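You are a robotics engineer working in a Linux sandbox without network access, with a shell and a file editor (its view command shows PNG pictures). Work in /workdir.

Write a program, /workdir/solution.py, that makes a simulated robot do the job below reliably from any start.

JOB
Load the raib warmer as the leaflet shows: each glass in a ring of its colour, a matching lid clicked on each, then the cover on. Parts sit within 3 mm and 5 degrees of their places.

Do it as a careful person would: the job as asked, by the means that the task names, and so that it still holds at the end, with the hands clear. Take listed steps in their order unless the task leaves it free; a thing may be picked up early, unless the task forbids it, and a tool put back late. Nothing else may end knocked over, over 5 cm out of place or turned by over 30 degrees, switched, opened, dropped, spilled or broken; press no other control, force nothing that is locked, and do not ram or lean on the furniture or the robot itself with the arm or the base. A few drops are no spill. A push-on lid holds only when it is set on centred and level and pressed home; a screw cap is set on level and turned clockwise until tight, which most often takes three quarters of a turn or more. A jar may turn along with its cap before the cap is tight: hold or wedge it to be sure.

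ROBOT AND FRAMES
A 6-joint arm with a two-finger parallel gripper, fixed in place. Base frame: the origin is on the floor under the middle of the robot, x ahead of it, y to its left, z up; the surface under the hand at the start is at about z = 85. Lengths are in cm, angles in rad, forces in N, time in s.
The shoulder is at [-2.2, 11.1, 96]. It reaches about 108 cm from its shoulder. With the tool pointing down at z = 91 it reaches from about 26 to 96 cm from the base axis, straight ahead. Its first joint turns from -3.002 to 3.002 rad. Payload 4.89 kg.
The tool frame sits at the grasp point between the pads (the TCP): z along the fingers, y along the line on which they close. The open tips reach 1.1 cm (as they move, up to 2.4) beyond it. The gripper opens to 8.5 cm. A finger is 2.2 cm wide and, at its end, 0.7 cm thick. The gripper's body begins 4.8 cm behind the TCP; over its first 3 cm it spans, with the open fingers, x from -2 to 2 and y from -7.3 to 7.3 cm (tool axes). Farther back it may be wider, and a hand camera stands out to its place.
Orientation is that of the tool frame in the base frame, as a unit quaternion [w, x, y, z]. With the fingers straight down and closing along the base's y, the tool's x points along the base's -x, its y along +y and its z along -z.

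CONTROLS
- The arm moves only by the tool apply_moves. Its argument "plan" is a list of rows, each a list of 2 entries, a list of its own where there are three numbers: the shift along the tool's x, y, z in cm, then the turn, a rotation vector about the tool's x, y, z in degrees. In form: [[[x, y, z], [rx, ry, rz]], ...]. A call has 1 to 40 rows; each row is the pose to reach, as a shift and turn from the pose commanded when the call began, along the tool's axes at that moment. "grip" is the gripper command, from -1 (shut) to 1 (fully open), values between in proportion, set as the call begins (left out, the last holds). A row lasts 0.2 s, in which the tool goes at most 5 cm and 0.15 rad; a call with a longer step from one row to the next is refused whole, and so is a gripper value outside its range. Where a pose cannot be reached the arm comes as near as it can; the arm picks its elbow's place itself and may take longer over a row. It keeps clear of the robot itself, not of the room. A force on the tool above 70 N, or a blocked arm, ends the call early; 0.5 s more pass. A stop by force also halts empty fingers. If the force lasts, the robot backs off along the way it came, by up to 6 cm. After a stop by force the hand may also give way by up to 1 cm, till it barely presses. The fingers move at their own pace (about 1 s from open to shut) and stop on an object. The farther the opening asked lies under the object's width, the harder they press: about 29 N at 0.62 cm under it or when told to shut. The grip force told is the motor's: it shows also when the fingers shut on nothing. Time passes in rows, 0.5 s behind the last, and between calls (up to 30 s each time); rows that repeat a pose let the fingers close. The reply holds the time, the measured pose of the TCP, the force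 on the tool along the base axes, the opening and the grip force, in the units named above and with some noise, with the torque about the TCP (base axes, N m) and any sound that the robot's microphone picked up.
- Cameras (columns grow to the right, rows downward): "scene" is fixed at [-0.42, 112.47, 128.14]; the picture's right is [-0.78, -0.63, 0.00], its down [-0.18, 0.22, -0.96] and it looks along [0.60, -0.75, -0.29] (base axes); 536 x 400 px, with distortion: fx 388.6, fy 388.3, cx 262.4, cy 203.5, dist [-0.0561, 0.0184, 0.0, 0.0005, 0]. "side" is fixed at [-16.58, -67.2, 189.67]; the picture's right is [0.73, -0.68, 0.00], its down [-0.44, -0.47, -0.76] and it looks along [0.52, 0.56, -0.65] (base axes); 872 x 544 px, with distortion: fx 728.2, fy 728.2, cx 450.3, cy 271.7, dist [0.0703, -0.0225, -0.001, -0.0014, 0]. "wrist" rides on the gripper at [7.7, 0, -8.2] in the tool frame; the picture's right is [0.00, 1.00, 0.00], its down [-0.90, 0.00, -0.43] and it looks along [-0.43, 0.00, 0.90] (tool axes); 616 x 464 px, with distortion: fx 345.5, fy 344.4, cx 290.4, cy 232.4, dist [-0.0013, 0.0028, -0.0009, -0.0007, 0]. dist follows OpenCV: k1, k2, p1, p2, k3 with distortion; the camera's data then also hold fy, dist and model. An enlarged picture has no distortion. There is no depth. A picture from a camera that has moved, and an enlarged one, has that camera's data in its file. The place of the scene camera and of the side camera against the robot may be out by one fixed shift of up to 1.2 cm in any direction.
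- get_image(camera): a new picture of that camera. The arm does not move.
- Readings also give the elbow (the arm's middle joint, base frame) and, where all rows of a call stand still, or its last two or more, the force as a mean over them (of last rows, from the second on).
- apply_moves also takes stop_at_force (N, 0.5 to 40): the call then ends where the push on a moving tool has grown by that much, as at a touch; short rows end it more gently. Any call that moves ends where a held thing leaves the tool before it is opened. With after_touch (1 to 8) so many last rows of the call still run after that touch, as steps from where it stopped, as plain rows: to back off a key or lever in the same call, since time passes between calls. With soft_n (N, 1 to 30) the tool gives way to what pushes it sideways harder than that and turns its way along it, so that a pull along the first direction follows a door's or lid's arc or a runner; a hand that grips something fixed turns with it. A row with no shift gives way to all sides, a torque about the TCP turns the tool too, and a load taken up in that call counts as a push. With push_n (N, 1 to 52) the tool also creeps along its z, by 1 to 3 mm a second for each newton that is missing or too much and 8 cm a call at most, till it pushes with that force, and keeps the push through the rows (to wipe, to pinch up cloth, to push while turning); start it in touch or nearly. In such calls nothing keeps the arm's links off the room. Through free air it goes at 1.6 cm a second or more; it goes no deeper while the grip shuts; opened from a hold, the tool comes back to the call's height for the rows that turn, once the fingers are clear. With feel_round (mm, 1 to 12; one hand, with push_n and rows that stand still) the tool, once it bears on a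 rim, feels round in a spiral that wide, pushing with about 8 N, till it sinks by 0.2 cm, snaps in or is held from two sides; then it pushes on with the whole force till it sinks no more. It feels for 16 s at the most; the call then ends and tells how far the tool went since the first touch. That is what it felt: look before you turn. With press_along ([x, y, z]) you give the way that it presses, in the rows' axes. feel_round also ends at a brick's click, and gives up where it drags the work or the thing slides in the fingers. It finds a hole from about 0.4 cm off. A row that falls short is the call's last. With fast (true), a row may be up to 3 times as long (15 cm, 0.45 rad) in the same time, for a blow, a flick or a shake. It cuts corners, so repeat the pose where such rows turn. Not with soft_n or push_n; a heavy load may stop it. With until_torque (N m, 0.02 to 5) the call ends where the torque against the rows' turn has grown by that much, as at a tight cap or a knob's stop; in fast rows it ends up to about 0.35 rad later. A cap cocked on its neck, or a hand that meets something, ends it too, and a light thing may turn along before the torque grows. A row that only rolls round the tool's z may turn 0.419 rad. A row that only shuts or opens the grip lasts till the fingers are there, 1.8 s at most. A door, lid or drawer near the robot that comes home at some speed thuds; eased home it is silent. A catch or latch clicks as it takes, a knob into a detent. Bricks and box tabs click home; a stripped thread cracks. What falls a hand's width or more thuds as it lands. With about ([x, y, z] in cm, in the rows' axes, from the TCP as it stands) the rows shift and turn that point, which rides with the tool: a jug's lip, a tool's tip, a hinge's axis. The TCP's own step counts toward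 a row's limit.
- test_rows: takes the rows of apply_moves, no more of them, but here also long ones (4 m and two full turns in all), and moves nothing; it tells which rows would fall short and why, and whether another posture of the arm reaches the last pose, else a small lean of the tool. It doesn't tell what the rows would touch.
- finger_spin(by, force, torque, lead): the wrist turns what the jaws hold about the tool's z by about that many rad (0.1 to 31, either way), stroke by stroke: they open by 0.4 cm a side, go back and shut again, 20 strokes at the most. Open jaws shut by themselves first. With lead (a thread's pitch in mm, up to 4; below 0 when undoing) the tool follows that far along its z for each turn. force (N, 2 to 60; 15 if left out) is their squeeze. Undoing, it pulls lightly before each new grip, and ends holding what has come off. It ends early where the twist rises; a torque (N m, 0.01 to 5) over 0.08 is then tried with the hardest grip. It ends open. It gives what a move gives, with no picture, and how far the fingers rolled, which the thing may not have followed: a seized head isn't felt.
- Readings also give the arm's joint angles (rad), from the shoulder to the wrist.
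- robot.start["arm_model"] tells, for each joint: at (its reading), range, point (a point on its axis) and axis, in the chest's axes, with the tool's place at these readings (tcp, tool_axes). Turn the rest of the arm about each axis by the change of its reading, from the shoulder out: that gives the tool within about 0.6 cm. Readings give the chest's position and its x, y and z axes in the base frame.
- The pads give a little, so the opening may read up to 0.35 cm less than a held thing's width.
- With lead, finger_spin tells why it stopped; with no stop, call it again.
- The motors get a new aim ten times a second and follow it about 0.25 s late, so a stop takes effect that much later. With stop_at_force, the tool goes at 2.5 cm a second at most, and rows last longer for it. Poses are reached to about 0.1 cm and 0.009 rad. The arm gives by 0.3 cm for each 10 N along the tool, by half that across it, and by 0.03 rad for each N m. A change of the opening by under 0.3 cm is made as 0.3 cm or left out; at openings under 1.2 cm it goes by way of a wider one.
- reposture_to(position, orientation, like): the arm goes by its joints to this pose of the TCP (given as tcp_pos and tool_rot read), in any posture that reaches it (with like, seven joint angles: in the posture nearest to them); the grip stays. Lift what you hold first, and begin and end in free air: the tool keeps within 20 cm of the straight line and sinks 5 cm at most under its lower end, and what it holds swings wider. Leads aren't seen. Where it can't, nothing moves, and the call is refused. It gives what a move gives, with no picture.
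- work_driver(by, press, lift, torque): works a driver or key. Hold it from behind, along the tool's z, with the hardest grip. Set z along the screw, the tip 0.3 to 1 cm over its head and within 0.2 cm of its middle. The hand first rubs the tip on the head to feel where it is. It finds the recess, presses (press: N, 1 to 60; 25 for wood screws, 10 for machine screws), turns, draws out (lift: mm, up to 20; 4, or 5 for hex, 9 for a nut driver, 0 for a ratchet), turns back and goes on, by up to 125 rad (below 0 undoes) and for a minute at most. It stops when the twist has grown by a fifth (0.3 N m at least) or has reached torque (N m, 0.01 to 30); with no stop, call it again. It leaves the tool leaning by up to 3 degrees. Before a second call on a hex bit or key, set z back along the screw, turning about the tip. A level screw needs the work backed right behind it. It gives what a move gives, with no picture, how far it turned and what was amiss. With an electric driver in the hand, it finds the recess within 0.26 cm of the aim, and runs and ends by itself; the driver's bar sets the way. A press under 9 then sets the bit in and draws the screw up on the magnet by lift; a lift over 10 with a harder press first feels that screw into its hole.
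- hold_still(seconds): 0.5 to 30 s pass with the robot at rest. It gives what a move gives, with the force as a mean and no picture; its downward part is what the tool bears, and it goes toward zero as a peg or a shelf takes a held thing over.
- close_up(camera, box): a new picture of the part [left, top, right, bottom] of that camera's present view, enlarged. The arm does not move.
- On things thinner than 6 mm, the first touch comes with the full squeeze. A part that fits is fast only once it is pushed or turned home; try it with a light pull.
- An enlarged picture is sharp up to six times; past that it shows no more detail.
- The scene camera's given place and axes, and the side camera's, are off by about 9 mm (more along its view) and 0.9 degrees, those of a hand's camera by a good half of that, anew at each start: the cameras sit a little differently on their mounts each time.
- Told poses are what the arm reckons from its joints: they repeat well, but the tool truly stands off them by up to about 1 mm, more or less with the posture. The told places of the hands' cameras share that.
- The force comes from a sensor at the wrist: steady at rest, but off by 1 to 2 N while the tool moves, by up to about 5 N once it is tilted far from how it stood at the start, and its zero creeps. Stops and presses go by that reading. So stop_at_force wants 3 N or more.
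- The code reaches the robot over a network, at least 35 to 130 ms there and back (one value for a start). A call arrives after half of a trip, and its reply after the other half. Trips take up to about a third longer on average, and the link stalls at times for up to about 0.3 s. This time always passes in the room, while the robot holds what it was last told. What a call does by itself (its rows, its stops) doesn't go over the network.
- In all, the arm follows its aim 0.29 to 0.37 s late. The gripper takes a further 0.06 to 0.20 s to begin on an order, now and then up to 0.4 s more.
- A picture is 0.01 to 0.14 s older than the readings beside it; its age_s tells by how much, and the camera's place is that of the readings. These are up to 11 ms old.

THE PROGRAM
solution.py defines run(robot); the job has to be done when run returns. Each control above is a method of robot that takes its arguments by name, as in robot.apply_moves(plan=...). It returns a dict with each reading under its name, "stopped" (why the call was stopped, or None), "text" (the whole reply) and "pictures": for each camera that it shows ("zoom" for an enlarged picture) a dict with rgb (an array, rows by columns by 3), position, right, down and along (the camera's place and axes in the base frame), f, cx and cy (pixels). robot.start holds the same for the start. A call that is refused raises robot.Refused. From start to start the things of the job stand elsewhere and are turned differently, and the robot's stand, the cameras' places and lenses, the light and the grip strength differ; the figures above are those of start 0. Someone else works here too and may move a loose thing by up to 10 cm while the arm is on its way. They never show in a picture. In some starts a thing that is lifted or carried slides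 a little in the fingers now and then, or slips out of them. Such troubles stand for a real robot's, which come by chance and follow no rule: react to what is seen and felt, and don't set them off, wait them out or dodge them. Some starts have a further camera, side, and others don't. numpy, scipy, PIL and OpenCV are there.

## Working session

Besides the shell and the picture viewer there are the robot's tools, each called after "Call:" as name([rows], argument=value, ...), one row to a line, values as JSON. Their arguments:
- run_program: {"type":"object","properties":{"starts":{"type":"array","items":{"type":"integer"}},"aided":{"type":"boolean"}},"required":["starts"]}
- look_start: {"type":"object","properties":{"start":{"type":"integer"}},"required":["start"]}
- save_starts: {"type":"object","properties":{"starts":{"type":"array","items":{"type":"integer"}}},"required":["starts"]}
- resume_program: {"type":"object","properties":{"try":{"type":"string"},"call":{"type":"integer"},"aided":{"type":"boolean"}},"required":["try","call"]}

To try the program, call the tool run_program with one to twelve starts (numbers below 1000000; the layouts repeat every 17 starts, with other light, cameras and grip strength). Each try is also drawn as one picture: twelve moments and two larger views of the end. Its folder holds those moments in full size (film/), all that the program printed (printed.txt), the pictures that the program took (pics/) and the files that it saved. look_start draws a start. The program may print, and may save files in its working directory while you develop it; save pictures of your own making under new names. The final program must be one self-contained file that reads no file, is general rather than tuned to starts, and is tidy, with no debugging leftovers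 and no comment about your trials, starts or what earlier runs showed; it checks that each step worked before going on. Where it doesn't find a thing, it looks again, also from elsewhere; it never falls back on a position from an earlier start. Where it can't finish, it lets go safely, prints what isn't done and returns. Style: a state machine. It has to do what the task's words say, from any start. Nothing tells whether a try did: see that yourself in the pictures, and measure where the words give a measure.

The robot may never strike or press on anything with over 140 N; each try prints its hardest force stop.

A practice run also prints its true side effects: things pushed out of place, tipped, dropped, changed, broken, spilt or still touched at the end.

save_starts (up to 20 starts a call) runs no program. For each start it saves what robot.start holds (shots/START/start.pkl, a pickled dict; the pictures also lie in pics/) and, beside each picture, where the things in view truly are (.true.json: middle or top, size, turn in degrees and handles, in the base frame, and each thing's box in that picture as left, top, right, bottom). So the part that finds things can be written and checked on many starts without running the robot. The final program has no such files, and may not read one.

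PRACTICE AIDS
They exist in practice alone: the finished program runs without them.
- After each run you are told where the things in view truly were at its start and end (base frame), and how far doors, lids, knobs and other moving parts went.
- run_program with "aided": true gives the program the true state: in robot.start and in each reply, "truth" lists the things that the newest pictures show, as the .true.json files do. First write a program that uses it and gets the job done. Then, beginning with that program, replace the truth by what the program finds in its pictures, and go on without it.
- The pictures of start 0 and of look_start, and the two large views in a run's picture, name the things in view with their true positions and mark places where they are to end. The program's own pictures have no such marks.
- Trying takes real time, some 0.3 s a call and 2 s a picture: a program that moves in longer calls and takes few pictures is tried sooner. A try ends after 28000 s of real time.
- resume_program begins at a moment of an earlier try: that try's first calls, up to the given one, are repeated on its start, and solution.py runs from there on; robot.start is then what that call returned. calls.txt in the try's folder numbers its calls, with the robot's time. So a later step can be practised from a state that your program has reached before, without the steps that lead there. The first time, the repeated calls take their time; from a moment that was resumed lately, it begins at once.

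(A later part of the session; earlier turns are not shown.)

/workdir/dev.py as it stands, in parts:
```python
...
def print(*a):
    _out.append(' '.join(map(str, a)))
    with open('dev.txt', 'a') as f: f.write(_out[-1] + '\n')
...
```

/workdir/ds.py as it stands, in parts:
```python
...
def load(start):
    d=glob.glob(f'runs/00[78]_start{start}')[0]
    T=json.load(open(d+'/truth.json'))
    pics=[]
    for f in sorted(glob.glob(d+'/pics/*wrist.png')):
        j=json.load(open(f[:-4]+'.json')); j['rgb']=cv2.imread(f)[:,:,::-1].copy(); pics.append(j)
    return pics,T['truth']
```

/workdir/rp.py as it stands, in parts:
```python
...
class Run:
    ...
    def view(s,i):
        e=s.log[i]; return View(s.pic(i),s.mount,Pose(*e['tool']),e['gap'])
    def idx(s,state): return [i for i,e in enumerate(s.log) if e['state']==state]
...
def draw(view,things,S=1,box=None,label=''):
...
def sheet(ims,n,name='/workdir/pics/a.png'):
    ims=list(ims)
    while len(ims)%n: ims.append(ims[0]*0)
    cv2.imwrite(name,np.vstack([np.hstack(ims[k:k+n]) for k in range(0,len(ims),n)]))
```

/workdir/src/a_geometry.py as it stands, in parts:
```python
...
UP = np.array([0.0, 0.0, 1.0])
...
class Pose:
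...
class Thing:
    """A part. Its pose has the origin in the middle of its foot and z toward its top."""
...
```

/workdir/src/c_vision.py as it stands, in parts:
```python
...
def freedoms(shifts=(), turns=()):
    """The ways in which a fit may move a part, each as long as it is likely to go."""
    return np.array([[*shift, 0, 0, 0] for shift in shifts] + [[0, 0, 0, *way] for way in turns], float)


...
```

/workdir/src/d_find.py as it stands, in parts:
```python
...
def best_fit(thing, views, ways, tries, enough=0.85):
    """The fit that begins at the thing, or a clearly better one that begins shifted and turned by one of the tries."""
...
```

View /workdir/runs/026_start179/film.png

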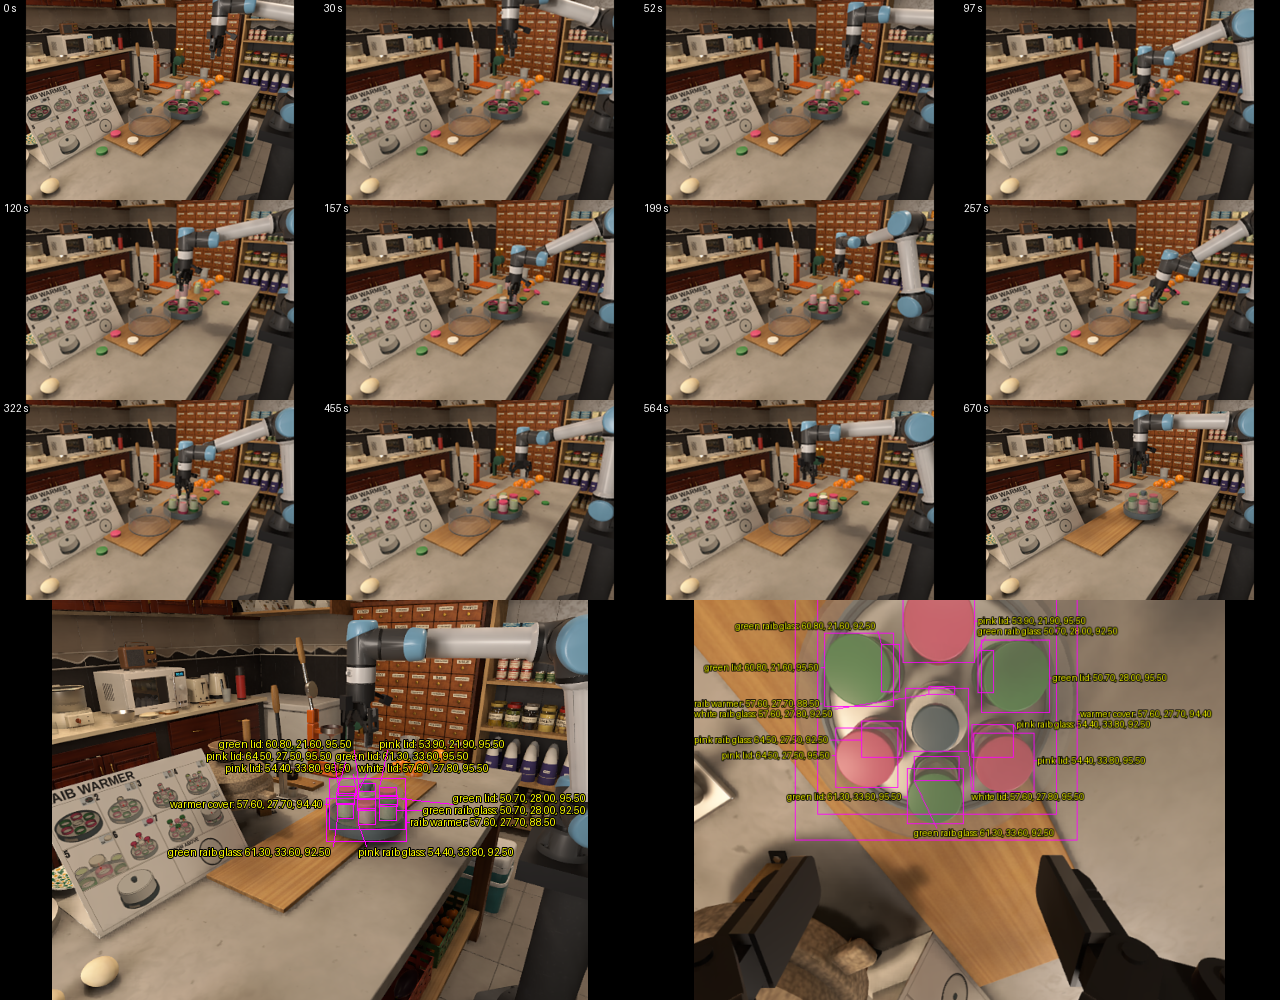

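```bash
cd /workdir; ls pics | head -50; ls start0/pics; cat rp.py | head -50; python3 - <<'E'
import pickle
L=pickle.load(open('runs/026_start184/log.pkl','rb'))
for t in L[-1]['truth']: print(t)
E
```

```text
a.png
b.png
found100.pkl
found101.pkl
found102.pkl
found103.pkl
found104.pkl
found105.pkl
found106.pkl
found107.pkl
found108.pkl
found109.pkl
found110.pkl
found111.pkl
found112.pkl
found113.pkl
found114.pkl
found115.pkl
found116.pkl
leaf.png
side_0.png
side_12.png
side_4.png
side_8.png
w.png
z.png
000_scene.json
000_scene.png
000_side.json
000_side.png
000_wrist.json
000_wrist.png
"""offline replay helpers"""
import glob,json,pickle,time,sys,warnings
warnings.simplefilter('ignore')
for f in sorted(glob.glob('/workdir/src/[a-g]_*.py')): exec(compile(open(f).read(),f,'exec'))
np.set_printoptions(precision=2,suppress=True,linewidth=200)
def tname(t): return t['name'].replace('raib ','').replace('warmer cover','cover')
class Run:
    def __init__(s,pat):
        s.d=sorted(glob.glob(f'/workdir/runs/{pat}*'))[0]; s.log=pickle.load(open(s.d+'/log.pkl','rb'))
        s.files=[f for f in sorted(glob.glob(s.d+'/pics/*.png')) if not f.split('/')[-1].startswith('000_')]
        s.files=s.files[len(s.files)-len(s.log):]
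        s.mount=s.log[-1]['mount']
    def pic(s,i):
        j=json.load(open(s.files[i][:-4]+'.json')); j['rgb']=cv2.imread(s.files[i])[:,:,::-1].copy(); return j
    def view(s,i):
        e=s.log[i]; return View(s.pic(i),s.mount,Pose(*e['tool']),e['gap'])
    def idx(s,state): return [i for i,e in enumerate(s.log) if e['state']==state]
    def thing(s,i):
        k,c,p,a=s.log[i]['thing']; return Thing(k,Pose(p,a),c)
    def ground(s):
        cal=[s.view(i) for i in s.idx('calibrate')]; sv=s.idx('survey')[:12 if int(s.d.split('/')[-1][:3])>=17 else 10]
        g=Ground(Thing('warmer',Pose(*s.log[sv[0]]['warmer'])),counter_colour(cal))
        for v in cal+[s.view(i) for i in sv]: g.add(v)
        g.fit_board(); return g
def draw(view,things,S=1,box=None,label=''):
    im=np.uint8(np.clip(view.whole-8,0,255))[:,:,::-1].copy(); im[np.isnan(view.image[...,0])]//=2
    x0,y0=(0,0) if box is None else box[:2]; w,h=(im.shape[1],im.shape[0]) if box is None else box[2:]
    im=cv2.warpAffine(im,np.float32([[S,0,-x0*S],[0,S,-y0*S]]),(int(w*S),int(h*S)),flags=cv2.INTER_CUBIC)
    for t in things:
        pts,g,o,st=match_edges(view,t.kind,t.pose,0.05); tol=np.maximum(1.0,0.07*np.linalg.norm(g,axis=1))
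        for q,ok in zip(view.project(pts),(np.abs(o)<tol)&(st>0.055)):
            cv2.circle(im,tuple(int(v) for v in np.round((q-[x0,y0])*S)),1,(255,0,0) if ok else (0,0,255),-1)
    cv2.putText(im,label,(3,14),0,.45,(0,255,255),1)
    return im
def zoomed(view,thing,size=300,label=''):
    p=view.project(rim_points(thing)); c=(p.min(0)+p.max(0))/2; h=np.ptp(p,axis=0).max()*.62
    im=draw(view,[thing],size/(2*h),[c[0]-h,c[1]-h,2*h,2*h],label+' %.2f'%edge_support(view,thing.kind,thing.pose)); return cv2.resize(im,(size,size))
def sheet(ims,n,name='/workdir/pics/a.png'):
    ims=list(ims)
    while len(ims)%n: ims.append(ims[0]*0)
    cv2.imwrite(name,np.vstack([np.hstack(ims[k:k+n]) for k in range(0,len(ims),n)]))
{'name': 'raib warmer', 'centre': [74.2, 11.5, 88.5], 'size': [23.2, 23.2, 4.6], 'yaw': -90.0, 'tilt': 0, 'foot_top_z': [86.2, 90.8]}
{'name': 'white raib glass', 'centre': [74.2, 11.6, 92.5], 'size': [4.6, 4.6, 6.2], 'yaw': -90.0, 'tilt': 0, 'foot_top_z': [89.4, 95.6]}
{'name': 'pink raib glass', 'centre': [68.1, 15.0, 92.5], 'size': [4.6, 4.6, 6.2], 'yaw': -50.0, 'tilt': 0, 'foot_top_z': [89.4, 95.6]}
{'name': 'green raib glass', 'centre': [68.1, 8.1, 92.5], 'size': [4.6, 4.6, 6.2], 'yaw': -59.0, 'tilt': 0, 'foot_top_z': [89.4, 95.6]}
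{'name': 'pink raib glass', 'centre': [80.3, 14.9, 92.5], 'size': [4.6, 4.6, 6.2], 'yaw': 11.0, 'tilt': 0, 'foot_top_z': [89.4, 95.6]}
{'name': 'green raib glass', 'centre': [80.2, 8.2, 92.5], 'size': [4.6, 4.6, 6.2], 'yaw': 176.0, 'tilt': 0, 'foot_top_z': [89.4, 95.6]}
{'name': 'pink raib glass', 'centre': [74.3, 4.6, 92.5], 'size': [4.6, 4.6, 6.2], 'yaw': 18.0, 'tilt': 0, 'foot_top_z': [89.4, 95.6]}
{'name': 'green raib glass', 'centre': [74.1, 18.5, 92.5], 'size': [4.6, 4.6, 6.2], 'yaw': -100.0, 'tilt': 0, 'foot_top_z': [89.4, 95.6]}
{'name': 'warmer cover', 'centre': [74.0, 11.6, 94.4], 'size': [21.9, 21.9, 10.1], 'yaw': -90.0, 'tilt': 0, 'foot_top_z': [89.4, 99.5]}
{'name': 'white lid', 'centre': [74.2, 11.6, 95.5], 'size': [5.0, 5.0, 1.3], 'yaw': -89.0, 'tilt': 0, 'foot_top_z': [94.8, 96.1]}
{'name': 'pink lid', 'centre': [74.3, 4.6, 95.5], 'size': [5.0, 5.0, 1.3], 'yaw': 5.0, 'tilt': 0, 'foot_top_z': [94.8, 96.1]}
{'name': 'green lid', 'centre': [68.1, 8.1, 95.5], 'size': [5.0, 5.0, 1.3], 'yaw': 175.0, 'tilt': 0, 'foot_top_z': [94.8, 96.1]}
{'name': 'pink lid', 'centre': [68.1, 15.0, 95.5], 'size': [5.0, 5.0, 1.3], 'yaw': 38.0, 'tilt': 0, 'foot_top_z': [94.8, 96.1]}
{'name': 'green lid', 'centre': [74.1, 18.5, 95.5], 'size': [5.0, 5.0, 1.3], 'yaw': 100.0, 'tilt': 0, 'foot_top_z': [94.8, 96.1]}
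{'name': 'pink lid', 'centre': [80.3, 14.9, 95.5], 'size': [5.0, 5.0, 1.3], 'yaw': 167.0, 'tilt': 0, 'foot_top_z': [94.8, 96.1]}
{'name': 'green lid', 'centre': [80.2, 8.2, 95.5], 'size': [5.0, 5.0, 1.3], 'yaw': 47.0, 'tilt': 0, 'foot_top_z': [94.8, 96.1]}
```

View /workdir/pics/leaf.png

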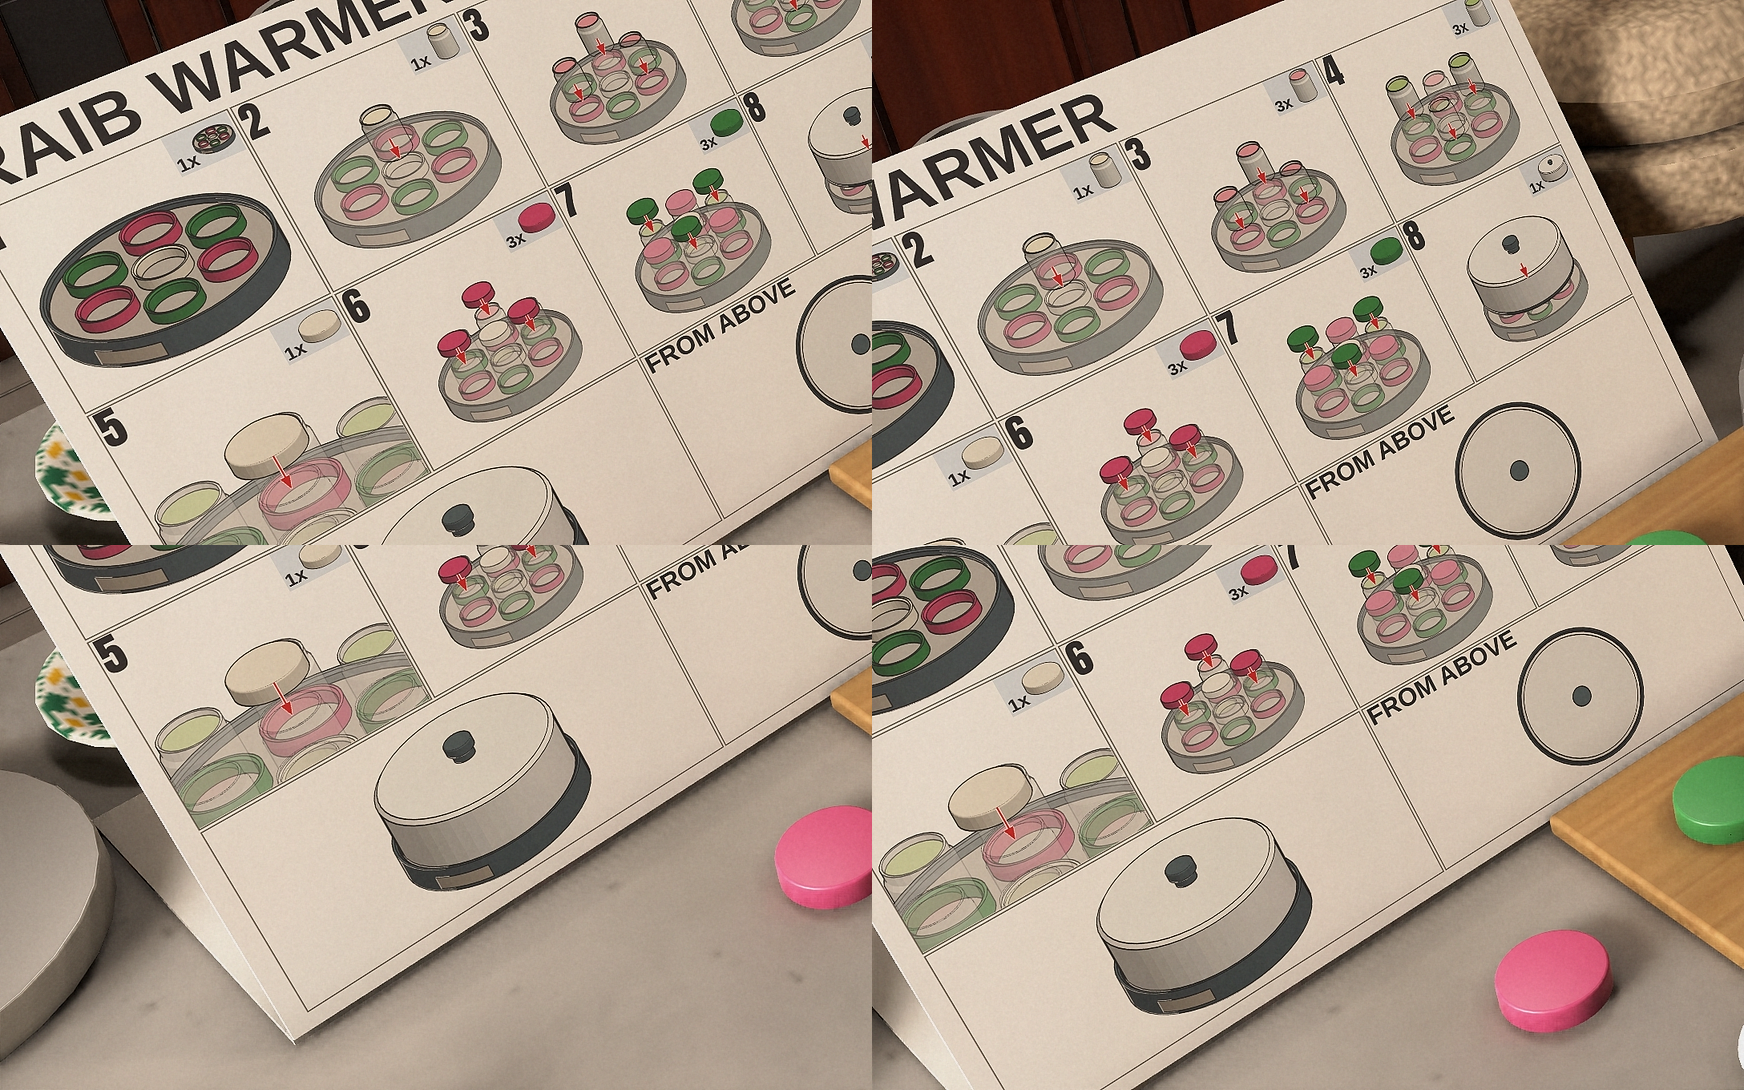

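```bash
cd /workdir; cat > endchk.py <<'E'
"""end errors from the last truth list of a logged run"""
import pickle,sys,glob,numpy as np
for d in sorted(sum((glob.glob('runs/%s*'%a) for a in sys.argv[1:]),[])):
    try: L=pickle.load(open(d+'/log.pkl','rb'))
    except Exception: continue
    T=L[-1]['truth']; W=[t for t in T if t['name']=='raib warmer']
    if not W or len(T)<16: print(d,'incomplete',len(T)); continue
    W=W[0]; c=np.array(W['centre'][:2]); y=np.radians(W['yaw'])+np.pi
    R={'white':[c],'green':[c+6.95*np.array([np.cos(y+k*2*np.pi/3),np.sin(y+k*2*np.pi/3)]) for k in range(3)],'pink':[c+6.95*np.array([np.cos(y+np.pi/3+k*2*np.pi/3),np.sin(y+np.pi/3+k*2*np.pi/3)]) for k in range(3)]}
    e={'glass':[],'lid':[],'cover':[]}; z=[]; tl=[]
    for t in T:
        n=t['name'].split()
        if n[-1]=='warmer': continue
        p=np.array(t['centre'][:2]); k=n[-1]
        e[k].append(min(np.linalg.norm(p-q) for q in R.get(n[0],[c]))); z.append(t['centre'][2]-{'glass':92.5,'lid':95.5,'cover':94.4}[k]); tl.append(t['tilt'])
    print(d[5:],{k:round(max(v),2) for k,v in e.items()},'dz',round(max(np.abs(z)),2),'tilt',max(tl))
E
python3 endchk.py 017 018 024 025 026
```

```text
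017_start121 {'glass': np.float64(0.21), 'lid': np.float64(122.0), 'cover': np.float64(26.35)} dz 94.9 tilt 180
017_start122 {'glass': np.float64(0.13), 'lid': np.float64(0.13), 'cover': np.float64(0.2)} dz 0.0 tilt 0
017_start123 {'glass': np.float64(0.12), 'lid': np.float64(45.94), 'cover': np.float64(25.5)} dz 93.0 tilt 104
017_start124 {'glass': np.float64(0.12), 'lid': np.float64(0.12), 'cover': np.float64(0.22)} dz 0.0 tilt 0
017_start125 {'glass': np.float64(0.27), 'lid': np.float64(0.27), 'cover': np.float64(0.22)} dz 0.0 tilt 0
017_start126 {'glass': np.float64(0.14), 'lid': np.float64(0.14), 'cover': np.float64(0.2)} dz 0.0 tilt 0
017_start127 {'glass': np.float64(0.21), 'lid': np.float64(0.21), 'cover': np.float64(0.22)} dz 0.0 tilt 0
017_start129 {'glass': np.float64(0.11), 'lid': np.float64(39.64), 'cover': np.float64(25.5)} dz 9.2 tilt 180
017_start130 {'glass': np.float64(0.18), 'lid': np.float64(0.18), 'cover': np.float64(0.14)} dz 0.0 tilt 0
017_start131 {'glass': np.float64(0.19), 'lid': np.float64(0.19), 'cover': np.float64(0.2)} dz 0.0 tilt 0
017_start132 {'glass': np.float64(0.22), 'lid': np.float64(0.22), 'cover': np.float64(0.2)} dz 0.0 tilt 0
017_start133 {'glass': np.float64(0.14), 'lid': np.float64(0.14), 'cover': np.float64(0.2)} dz 0.0 tilt 0
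018_start138 {'glass': np.float64(0.26), 'lid': np.float64(42.71), 'cover': np.float64(26.45)} dz 8.8 tilt 25
018_start139 {'glass': np.float64(0.19), 'lid': np.float64(0.19), 'cover': np.float64(0.14)} dz 0.0 tilt 0
018_start140 {'glass': np.float64(0.15), 'lid': np.float64(0.15), 'cover': np.float64(0.22)} dz 0.0 tilt 0
018_start141 {'glass': np.float64(0.15), 'lid': np.float64(0.15), 'cover': np.float64(0.2)} dz 0.0 tilt 0
018_start142 {'glass': np.float64(0.2), 'lid': np.float64(0.2), 'cover': np.float64(0.2)} dz 0.0 tilt 0
018_start143 {'glass': np.float64(0.22), 'lid': np.float64(0.22), 'cover': np.float64(0.22)} dz 0.0 tilt 0
018_start145 {'glass': np.float64(0.17), 'lid': np.float64(0.17), 'cover': np.float64(0.2)} dz 0.0 tilt 0
018_start146 {'glass': np.float64(0.15), 'lid': np.float64(0.15), 'cover': np.float64(0.2)} dz 0.0 tilt 0
018_start147 {'glass': np.float64(0.19), 'lid': np.float64(0.19), 'cover': np.float64(0.1)} dz 0.0 tilt 0
018_start149 {'glass': np.float64(0.19), 'lid': np.float64(0.19), 'cover': np.float64(0.1)} dz 0.0 tilt 0
018_start150 {'glass': np.float64(0.19), 'lid': np.float64(0.19), 'cover': np.float64(0.14)} dz 0.0 tilt 0
018_start151 {'glass': np.float64(0.19), 'lid': np.float64(0.19), 'cover': np.float64(0.22)} dz 0.0 tilt 0
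024_start155 {'glass': np.float64(0.16), 'lid': np.float64(0.16), 'cover': np.float64(0.14)} dz 0.0 tilt 0
024_start156 {'glass': np.float64(0.21), 'lid': np.float64(0.21), 'cover': np.float64(0.14)} dz 0.0 tilt 0
024_start157 {'glass': np.float64(0.25), 'lid': np.float64(0.25), 'cover': np.float64(0.3)} dz 0.0 tilt 0
024_start158 {'glass': np.float64(0.2), 'lid': np.float64(0.2), 'cover': np.float64(0.0)} dz 0.0 tilt 0
024_start159 {'glass': np.float64(42.41), 'lid': np.float64(49.04), 'cover': np.float64(25.5)} dz 9.9 tilt 90
024_start160 {'glass': np.float64(0.14), 'lid': np.float64(0.14), 'cover': np.float64(0.0)} dz 0.0 tilt 0
024_start161 {'glass': np.float64(0.14), 'lid': np.float64(0.14), 'cover': np.float64(0.3)} dz 0.0 tilt 0
024_start162 {'glass': np.float64(0.2), 'lid': np.float64(0.2), 'cover': np.float64(0.14)} dz 0.0 tilt 0
024_start163 {'glass': np.float64(0.21), 'lid': np.float64(0.21), 'cover': np.float64(0.1)} dz 0.0 tilt 0
024_start164 {'glass': np.float64(0.18), 'lid': np.float64(0.18), 'cover': np.float64(0.1)} dz 0.0 tilt 0
024_start166 {'glass': np.float64(44.64), 'lid': np.float64(55.56), 'cover': np.float64(26.77)} dz 9.9 tilt 90
024_start167 {'glass': np.float64(0.15), 'lid': np.float64(0.15), 'cover': np.float64(0.14)} dz 0.0 tilt 0
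025_start159 {'glass': np.float64(0.18), 'lid': np.float64(0.18), 'cover': np.float64(0.1)} dz 0.0 tilt 0
025_start166 {'glass': np.float64(0.15), 'lid': np.float64(0.15), 'cover': np.float64(0.1)} dz 0.0 tilt 0
025_start168 {'glass': np.float64(0.21), 'lid': np.float64(0.21), 'cover': np.float64(0.2)} dz 0.0 tilt 0
025_start169 {'glass': np.float64(38.4), 'lid': np.float64(47.53), 'cover': np.float64(25.5)} dz 9.9 tilt 0
025_start170 {'glass': np.float64(0.14), 'lid': np.float64(0.14), 'cover': np.float64(0.1)} dz 0.0 tilt 0
025_start171 {'glass': np.float64(0.12), 'lid': np.float64(0.12), 'cover': np.float64(0.14)} dz 0.0 tilt 0
025_start172 {'glass': np.float64(0.16), 'lid': np.float64(0.16), 'cover': np.float64(0.1)} dz 0.0 tilt 0
025_start173 {'glass': np.float64(0.14), 'lid': np.float64(0.14), 'cover': np.float64(0.22)} dz 0.1 tilt 0
025_start174 {'glass': np.float64(0.14), 'lid': np.float64(0.14), 'cover': np.float64(0.28)} dz 0.0 tilt 0
025_start175 {'glass': np.float64(0.14), 'lid': np.float64(0.14), 'cover': np.float64(0.0)} dz 0.0 tilt 0
025_start176 {'glass': np.float64(0.14), 'lid': np.float64(0.14), 'cover': np.float64(0.22)} dz 0.0 tilt 0
025_start177 {'glass': np.float64(0.21), 'lid': np.float64(0.21), 'cover': np.float64(0.22)} dz 0.0 tilt 0
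026_start169 {'glass': np.float64(0.12), 'lid': np.float64(0.12), 'cover': np.float64(0.1)} dz 0.0 tilt 0
026_start178 {'glass': np.float64(0.15), 'lid': np.float64(0.15), 'cover': np.float64(0.14)} dz 0.0 tilt 0
026_start179 {'glass': np.float64(0.1), 'lid': np.float64(0.1), 'cover': np.float64(0.0)} dz 0.0 tilt 0
026_start180 {'glass': np.float64(0.19), 'lid': np.float64(0.19), 'cover': np.float64(0.22)} dz 0.0 tilt 0
026_start181 {'glass': np.float64(0.18), 'lid': np.float64(0.18), 'cover': np.float64(0.1)} dz 0.0 tilt 0
026_start182 {'glass': np.float64(0.08), 'lid': np.float64(0.08), 'cover': np.float64(0.1)} dz 0.0 tilt 0
026_start183 {'glass': np.float64(0.19), 'lid': np.float64(0.19), 'cover': np.float64(0.1)} dz 0.1 tilt 0
026_start184 {'glass': np.float64(0.18), 'lid': np.float64(0.18), 'cover': np.float64(0.22)} dz 0.0 tilt 0
026_start185 {'glass': np.float64(0.21), 'lid': np.float64(0.21), 'cover': np.float64(0.2)} dz 0.0 tilt 0
026_start186 {'glass': np.float64(0.22), 'lid': np.float64(0.22), 'cover': np.float64(0.1)} dz 0.0 tilt 0
026_start187 {'glass': np.float64(0.22), 'lid': np.float64(0.22), 'cover': np.float64(0.14)} dz 0.0 tilt 0
026_start188 {'glass': np.float64(0.17), 'lid': np.float64(0.17), 'cover': np.float64(0.1)} dz 0.0 tilt 0
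```

```bash
cd /workdir; cat > t65.py <<'E'
import pickle,sys,glob,numpy as np,re
np.set_printoptions(precision=2,suppress=True,linewidth=200)
for d in sorted(sum((glob.glob('runs/%s*'%a) for a in ['024','025','026']),[])):
    L=pickle.load(open(d+'/log.pkl','rb'))
    if L[-1]['step'][0]!='cover': continue
    A=[e for e in L if e['step'][0]=='cover' and e['state']=='aim']
    if not A: continue
    A=A[-1]; T={t['name']:np.array(t['centre']) for t in L[-1]['truth']}
    off=T['warmer cover']-T['raib warmer']; off[2]=0
    ax=A['tool'][1]
    txt=open(d+'/dev.txt').read().split('\n'); i=max(k for k,l in enumerate(txt) if l.startswith('aim'))
    tail=[l for l in txt[i-3:] if l.startswith(('   hold','   warmer','   inspect')) or 'went since' in l]
    T0={t['name']:np.array(t['centre']) for t in A['truth']}
    print(d[5:],'off',off[:2],'tool',(off@ax)[:2],'x',ax[:2,0],'lean %.0f'%np.degrees(np.arccos(-ax[2,2])),'wmove',(T['raib warmer']-T0['raib warmer'])[:2], 'FEEL' if any('went since' in l for l in tail) else '')
    print('        ',' | '.join(re.sub(r'\s+',' ',l)[:120] for l in tail if 'went' not in l).replace('tilt','t').replace('change','ch').replace('warmer True','W'))
E
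python3 t65.py
```

```text
024_start155 off [-0.1  0.1] tool [0.08 0.12] x [-0.99 -0.17] lean 0 wmove [0. 0.] 
          hold s0.58 ch [-0.1 -0. 0.03] 0.4 err [-0.1 0.06 -0.05] t 0/0 |  W s0.72 moved [-0.07 -0.01 0. ] err [-0.19 0.06 0.05] t 0/0 |  inspect s0.59 off [-0.2 0.05 0.24] err [-0.28 0.02 0.33] t 0/0
024_start156 off [0.1 0.1] tool [-0.04  0.14] x [-0.87  0.5 ] lean 0 wmove [0. 0.] 
          hold s0.63 ch [-0.08 -0. 0.04] 0.1 err [-0.05 0.01 0.08] t 0/1 |  W s0.65 moved [0.03 0.1 0. ] err [0.07 0.2 0.08] t 0/0 |  inspect s0.56 off [ 0.07 0.02 -0.03] err [0.03 0.14 0.1 ] t 0/0
024_start157 off [0.  0.3] tool [-0.15  0.26] x [-0.87 -0.5 ] lean 0 wmove [0. 0.] 
          hold s0.54 ch [ 0.08 -0. -0.06] 0.3 err [ 0. -0.11 0.16] t 0/0 |  W s0.68 moved [-0.06 0.09 0. ] err [0.03 0.21 0.12] t 0/0 |  inspect s0.61 off [-0.11 0.11 0.22] err [-0.06 0.05 0.4 ] t 0/0
024_start158 off [0. 0.] tool [0. 0.] x [0.18 0.98] lean 0 wmove [0. 0.] 
          hold s0.75 ch [-0.06 0. 0.1 ] 0.2 err [ 0.11 -0.11 0.08] t 0/0 |  W s0.59 moved [-0.04 0.04 0. ] err [ 0.03 -0.06 0.12] t 0/0 |  inspect s0.59 off [ 0.05 -0.05 -0.11] err [ 0.11 -0.11 0.07] t 0/0
024_start160 off [0. 0.] tool [0. 0.] x [-0.87  0.5 ] lean 0 wmove [0. 0.] 
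          hold s0.76 ch [-0.07 -0. 0.09] 0.5 err [-0.04 -0.04 -0.1 ] t 1/0 |  W s0.74 moved [ 0.04 -0.06 0. ] err [-0.04 -0.07 0.03] t 0/0 |  inspect s0.63 off [-0.1 0.13 0.09] err [-0.11 0.16 0.17] t 1/0
024_start161 off [0.  0.3] tool [0.15 0.26] x [-0.87  0.5 ] lean 0 wmove [0. 0.] 
          hold s0.60 ch [-0.09 -0. 0.02] 0.2 err [-0.08 0.01 -0.08] t 0/1 |  W s0.62 moved [-0.06 0.14 0. ] err [-0.07 0.25 0.01] t 0/0 |  inspect s0.60 off [0.02 0.2 0.15] err [-0.08 0.15 0.21] t 0/0
024_start162 off [0.1 0.1] tool [-0.14 -0.01] x [-0.64 -0.76] lean 0 wmove [0. 0.] 
          hold s0.59 ch [ 0.04 -0. -0.02] 0.5 err [ 0.03 -0.09 0.05] t 1/0 |  W s0.65 moved [ 0.03 -0. 0. ] err [ 0.06 0.07 -0.02] t 0/0 |  inspect s0.61 off [-0.08 -0.07 0.16] err [-0.1 -0.03 0.19] t 1/0
024_start163 off [0.  0.1] tool [-0.05  0.09] x [-0.86 -0.5 ] lean 0 wmove [0. 0.] 
          hold s0.56 ch [-0.09 -0. 0.06] 0.0 err [-0.18 0.05 -0.02] t 0/0 |  W s0.59 moved [-0.08 0.02 0. ] err [-0.23 0.09 0.01] t 0/0 |  inspect s0.51 off [-0.02 -0.04 -0.02] err [-0.21 -0.03 0.04] t 1/0
024_start164 off [ 0.  -0.1] tool [-0.05 -0.09] x [-0.87  0.5 ] lean 0 wmove [0. 0.] 
          hold s0.64 ch [-0.08 -0. 0.04] 0.0 err [0.07 0.1 0.1 ] t 0/0 |  W s0.78 moved [ 0.04 -0.03 0. ] err [ 0.08 -0.02 0.07] t 0/0 |  inspect s0.59 off [-0.13 -0. 0.02] err [0.01 0.04 0.14] t 1/0
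024_start167 off [ 0.1 -0.1] tool [-0.14 -0.04] x [-0.87  0.49] lean 0 wmove [0. 0.] 
          hold s0.60 ch [-0.02 -0. -0.04] 0.2 err [-0.15 0.07 0.04] t 1/0 |  W s0.69 moved [0.05 0.01 0. ] err [-0.1 0.06 0.04] t 0/0 |  inspect s0.62 off [-0.04 -0.07 0.28] err [-0.23 0.03 0.36] t 1/0
025_start159 off [ 0.  -0.1] tool [-0.05 -0.09] x [-0.87  0.5 ] lean 0 wmove [0. 0.] 
          hold s0.80 ch [-0.07 0.07 0.11] 0.2 err [-0.01 0.12 0.02] t 0/0 |  W s0.73 moved [0.07 0.03 0. ] err [0.02 0.19 0.12] t 0/0 |  inspect s0.58 off [-0.01 -0.1 -0.06] err [0.01 0.19 0.12] t 0/0
025_start166 off [0.1 0. ] tool [-0.1  0. ] x [-1.  0.] lean 0 wmove [0. 0.] 
          hold s0.63 ch [-0.02 -0.07 0.05] 0.1 err [ 0.06 -0.1 0. ] t 0/0 |  W s0.79 moved [0.07 0.03 0. ] err [ 0.11 -0.11 0.03] t 0/0 |  inspect s0.54 off [-0.1 -0.03 0.16] err [-0.06 -0.14 0.24] t 0/0
025_start168 off [0.  0.2] tool [0.1  0.17] x [-0.87  0.5 ] lean 1 wmove [0. 0.] 
          hold s0.77 ch [-0.09 0.13 0.13] 0.3 err [ 0.11 0.15 -0.06] t 1/0 |  W s0.70 moved [0.05 0.06 0. ] err [0.16 0.25 0.07] t 0/0 |  inspect s0.62 off [ 0.01 0.01 -0.05] err [0.15 0.1 0.07] t 0/0
025_start170 off [0.  0.1] tool [0.05 0.09] x [-0.87  0.5 ] lean 0 wmove [0. 0.] 
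          hold s0.74 ch [-0.08 0.05 0.13] 0.3 err [ 0.1 0.06 -0.02] t 0/0 |  W s0.63 moved [ 0.13 -0.04 0. ] err [0.11 0.03 0.1 ] t 0/0 |  inspect s0.60 off [ 0.03 0.02 -0.09] err [ 0.13 -0.02 0.05] t 0/0
025_start171 off [-0.1 -0.1] tool [ 0.04 -0.14] x [-0.87  0.5 ] lean 0 wmove [0. 0.] 
          hold s0.70 ch [-0.09 -0.07 0.12] 0.5 err [-0.18 -0.1 -0.13] t 1/0 |  W s0.70 moved [-0.07 -0.05 0. ] err [-0.21 -0.08 0.02] t 0/0 |  inspect s0.60 off [-0.03 -0.03 -0.1 ] err [-0.13 -0.04 -0.03] t 0/0
025_start172 off [0.1 0. ] tool [-0.09 -0.03] x [-0.94 -0.34] lean 0 wmove [0. 0.] 
          hold s0.67 ch [-0.07 -0.09 0.03] 0.4 err [-0.08 -0.14 -0. ] t 0/0 |  W s0.80 moved [-0.01 -0.08 0. ] err [-0.06 -0.1 0.05] t 0/0 |  inspect s0.58 off [-0.06 0.01 0.03] err [-0.16 -0.09 0.13] t 1/0
025_start173 off [ 0.2 -0.1] tool [ 0.22 -0.05] x [ 0.76 -0.65] lean 0 wmove [0. 0.] 
          hold s0.68 ch [-0.16 -0.04 -0.01] 0.2 err [ 0.08 -0.19 0.04] t 0/0 |  W s0.87 moved [ 0.12 -0.08 0. ] err [ 0.17 -0.1 0.1 ] t 0/0 |  inspect s0.62 off [ 0.02 0.02 -0.08] err [-0.03 0.01 0.07] t 0/0
025_start174 off [0.2 0.2] tool [-0.27  0.07] x [-0.86 -0.5 ] lean 0 wmove [0. 0.] 
          hold s0.51 ch [ 0.06 -0.05 0.03] 0.4 err [-0.01 -0.2 0.19] t 0/2 |  W s0.75 moved [ 0.07 -0.03 0. ] err [0.13 0.09 0.07] t 0/0 |  inspect s0.52 off [-0.06 0.11 0.14] err [-0.08 0.04 0.26] t 1/0
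025_start175 off [0. 0.] tool [0. 0.] x [-0.94 -0.34] lean 0 wmove [0. 0.] 
          hold s0.67 ch [-0.06 0.09 0.06] 0.1 err [0.12 0.03 0.09] t 0/0 |  W s0.76 moved [0.06 0. 0. ] err [0.16 0.08 0.14] t 0/0 |  inspect s0.58 off [-0.06 0.02 -0.06] err [0.12 0.09 0.13] t 0/0
025_start176 off [-0.1  0.2] tool [0.07 0.21] x [-0.99 -0.17] lean 0 wmove [0. 0.] 
          hold s0.56 ch [-0.01 0.11 -0.03] 0.7 err [-0.02 0.11 -0.02] t 1/0 |  W s0.64 moved [-0.06 0.1 0. ] err [-0.13 0.25 0.03] t 0/0 |  inspect s0.52 off [-0.13 0.02 0.2 ] err [-0.15 0.09 0.28] t 0/0
025_start177 off [ 0.2 -0.1] tool [-0.22  0.01] x [-0.87  0.49] lean 0 wmove [0. 0.] 
          hold s0.61 ch [-0.04 0.03 -0. ] 0.1 err [0.02 0.09 0.03] t 0/0 |  W s0.70 moved [0.07 0.05 0. ] err [0.16 0.05 0.06] t 0/0 |  inspect s0.57 off [-0.09 0.01 -0.01] err [-0.06 0.13 0.09] t 1/0
026_start169 off [-0.1  0. ] tool [0.09 0.05] x [-0.86 -0.5 ] lean 0 wmove [0. 0.] 
          hold s0.72 ch [-0.07 -0.03 0.08] 0.3 err [-0.06 -0.07 -0.01] t 0/0 |  W s0.81 moved [-0.06 -0.02 0. ] err [-0.08 -0.1 0.05] t 0/0 |  inspect s0.61 off [-0.01 -0.02 -0.02] err [-0.01 -0.11 0.08] t 0/0
026_start178 off [0.1 0.1] tool [-0.04  0.14] x [-0.86  0.5 ] lean 0 wmove [0. 0.] 
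          hold s0.75 ch [-0.09 0.02 0.08] 0.1 err [ 0.06 0.1 -0.06] t 0/0 |  W s0.67 moved [0.14 0.03 0. ] err [0.11 0.1 0.03] t 0/0 |  inspect s0.57 off [-0.05 0.06 -0.07] err [0.03 0.04 0.02] t 1/0
026_start179 off [0. 0.] tool [0. 0.] x [-0.5  -0.87] lean 0 wmove [0. 0.] 
          hold s0.56 ch [ 0.01 -0.09 -0.03] 0.6 err [-0.11 -0.2 0.11] t 1/0 |  W s0.83 moved [-0.05 0.02 0. ] err [-0.01 -0.07 0.13] t 0/0 |  inspect s0.57 off [ 0.02 0.04 -0.01] err [-0.01 -0.04 0.17] t 0/0
026_start180 off [-0.2 -0.1] tool [0.22 0.01] x [-0.87 -0.5 ] lean 0 wmove [0. 0.] FEEL
          hold s0.54 ch [0.25 0.01 0.01] 0.2 err [-0.34 -0.27 0.25] t 1/2 |  W s0.61 moved [0.01 0.03 0. ] err [-0.12 -0. 0.05] t 0/0 |  inspect s0.57 off [-0.18 -0.08 -0.01] err [-0.1 0.01 0.1 ] t 0/0
026_start181 off [ 0.  -0.1] tool [-0.05 -0.09] x [-0.87  0.5 ] lean 0 wmove [0. 0.] 
          hold s0.75 ch [-0.07 -0.04 0.08] 0.1 err [-0.1 -0. -0.03] t 0/0 |  W s0.70 moved [-0.06 0.06 0. ] err [-0.17 0.04 0.08] t 0/0 |  inspect s0.60 off [ 0.05 -0.11 -0.05] err [-0.12 0.03 0.08] t 0/0
026_start182 off [0.  0.1] tool [0.05 0.09] x [-0.87  0.5 ] lean 1 wmove [0. 0.] 
          hold s0.64 ch [-0.09 -0.01 0.04] 0.3 err [0.05 0.01 0.06] t 0/0 |  W s0.74 moved [0.02 0.06 0. ] err [0.09 0.02 0.08] t 0/0 |  inspect s0.58 off [-0.18 0.16 0.35] err [-0.12 0.05 0.48] t 1/0
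026_start183 off [0.  0.1] tool [-0.   0.1] x [-1. -0.] lean 0 wmove [0. 0.] 
          hold s0.70 ch [-0.06 0.01 0.1 ] 0.4 err [-0.17 0.09 0.05] t 0/0 |  W s0.73 moved [-0.04 0. 0. ] err [-0.16 0.19 0.08] t 0/0 |  inspect s0.54 off [-0.2 0.01 0.17] err [-0.33 0.1 0.31] t 0/0
026_start184 off [-0.2  0.1] tool [0.12 0.19] x [-0.87 -0.5 ] lean 0 wmove [0. 0.] 
          hold s0.70 ch [-0.2 -0.01 0.11] 0.3 err [-0.05 -0.05 -0.04] t 0/0 |  W s0.77 moved [-0.07 0.03 0. ] err [-0.18 0.01 0.07] t 0/0 |  inspect s0.55 off [-0.09 0.04 0.17] err [-0.1 -0.06 0.3 ] t 0/0
026_start185 off [-0.2  0. ] tool [0.17 0.1 ] x [-0.86 -0.5 ] lean 0 wmove [0. 0.] 
          hold s0.62 ch [-0.06 -0.04 0.16] 0.3 err [-0.11 -0.02 -0.17] t 0/0 |  W s0.66 moved [-0.09 -0.05 0. ] err [-0.17 -0.03 0.02] t 0/0 |  inspect s0.59 off [-0.02 -0.08 -0.02] err [-0.01 -0.1 0.05] t 0/0
026_start186 off [0.1 0. ] tool [-0.09 -0.05] x [-0.87 -0.5 ] lean 0 wmove [0. 0.] 
          hold s0.64 ch [-0.03 0.07 0.03] 0.1 err [-0.04 -0. 0.01] t 0/0 |  W s0.65 moved [0.01 0. 0. ] err [0.01 0.07 0.07] t 0/0 |  inspect s0.56 off [ 0.02 -0.03 -0.01] err [-0.05 0.05 0.11] t 0/0
026_start187 off [0.1 0.1] tool [-0.04  0.14] x [-0.87  0.5 ] lean 0 wmove [0. 0.] 
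          hold s0.61 ch [-0.48 0.02 0.33] 1.0 err [0.07 0.1 0.2 ] t 1/0 |  W s0.64 moved [0.09 0.07 0. ] err [0.14 0.25 0.11] t 0/0 |  inspect s0.58 off [-0.08 0.14 0.21] err [-0.02 0.23 0.38] t 1/0
026_start188 off [-0.1  0. ] tool [ 0.09 -0.05] x [-0.86  0.5 ] lean 0 wmove [0. 0.] 
          hold s0.81 ch [-0.12 0.04 0.11] 0.3 err [-0.11 0.01 -0.04] t 0/0 |  W s0.69 moved [-0.06 0.04 0. ] err [-0.17 0.05 0.02] t 0/0 |  inspect s0.54 off [-0.01 -0.05 -0. ] err [-0.09 0.04 0.06] t 0/0
```

```bash
cd /workdir; cat oj.py; cat > t66.py <<'E'
from rp import *
ims=[]
for name in ['024_start157','024_start161','025_start174','026_start180']:
    r=Run(name); i=[k for k in r.idx('aim') if r.log[k]['step'][0]=='cover'][-1]; v=r.view(i); e=r.log[i]
    T={t['name']:np.array(t['centre']) for t in e['truth']}
    held=Thing('cover',Pose(*e['tool'])@Pose(*e['hold']))
    x,y,z=e['tool'][1].T
    th=best_fit(held,[v],freedoms([x*.15,y*.17,z*.25],[y*.08]),freedoms([x*.4,*np.outer([.5,1,1.5],UP)],[y*.2]),enough=.93)
    W=Thing('warmer',Pose(*e['warmer']))
    ims.append(draw(v,[th,W],1.4,label=name))
sheet(ims,2)
E
python3 t66.py
```

```text
"""offline job from a snapshot"""
from rp import *
def unpk(a): return a and Thing(a[0], Pose(a[1], a[2]), a[3], [], a[4])
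def job_at(where,n,state=None):
    S=pickle.load(open(sorted(glob.glob('/workdir/runs/%s*'%where))[0]+'/snaps.pkl','rb'))
    class R: start=S['start']
    job=Job(R); d=[d for d in S['snaps'] if d['n']==n and state in (None,d['state'])][-1]
    job.done,job.goal,job.mount,job.surveys,job.warmer=d['done'],d['goal'],d['mount'],d['surveys'],unpk(d['warmer'])
    job.loose=[unpk(t) for t in d['loose']]; job.thing=unpk(d['thing']) if d['ti'] is None else job.loose[d['ti']]; job.hold=d['hold'] and Pose(*d['hold']); job.taken_at=d.get('taken') and Pose(*d['taken'])
    job.ground=Ground(job.warmer,None); job.ground.__dict__.update(S['ground']); job.ground.board=Pose(*job.ground.board)
    return job
def room(pl,tool):
    f,b,l=tool.apply(pl.fingers),tool.apply(pl.body),pl.arm.links(tool)
    return np.array([gap_to(f,pl.cylinders)-.5,pl.over_ground(f)-.2,gap_to(b,pl.cylinders)-1,pl.over_ground(b)-1,gap_to(l,pl.cylinders)-5.5,pl.over_ground(l)-5.5])
```

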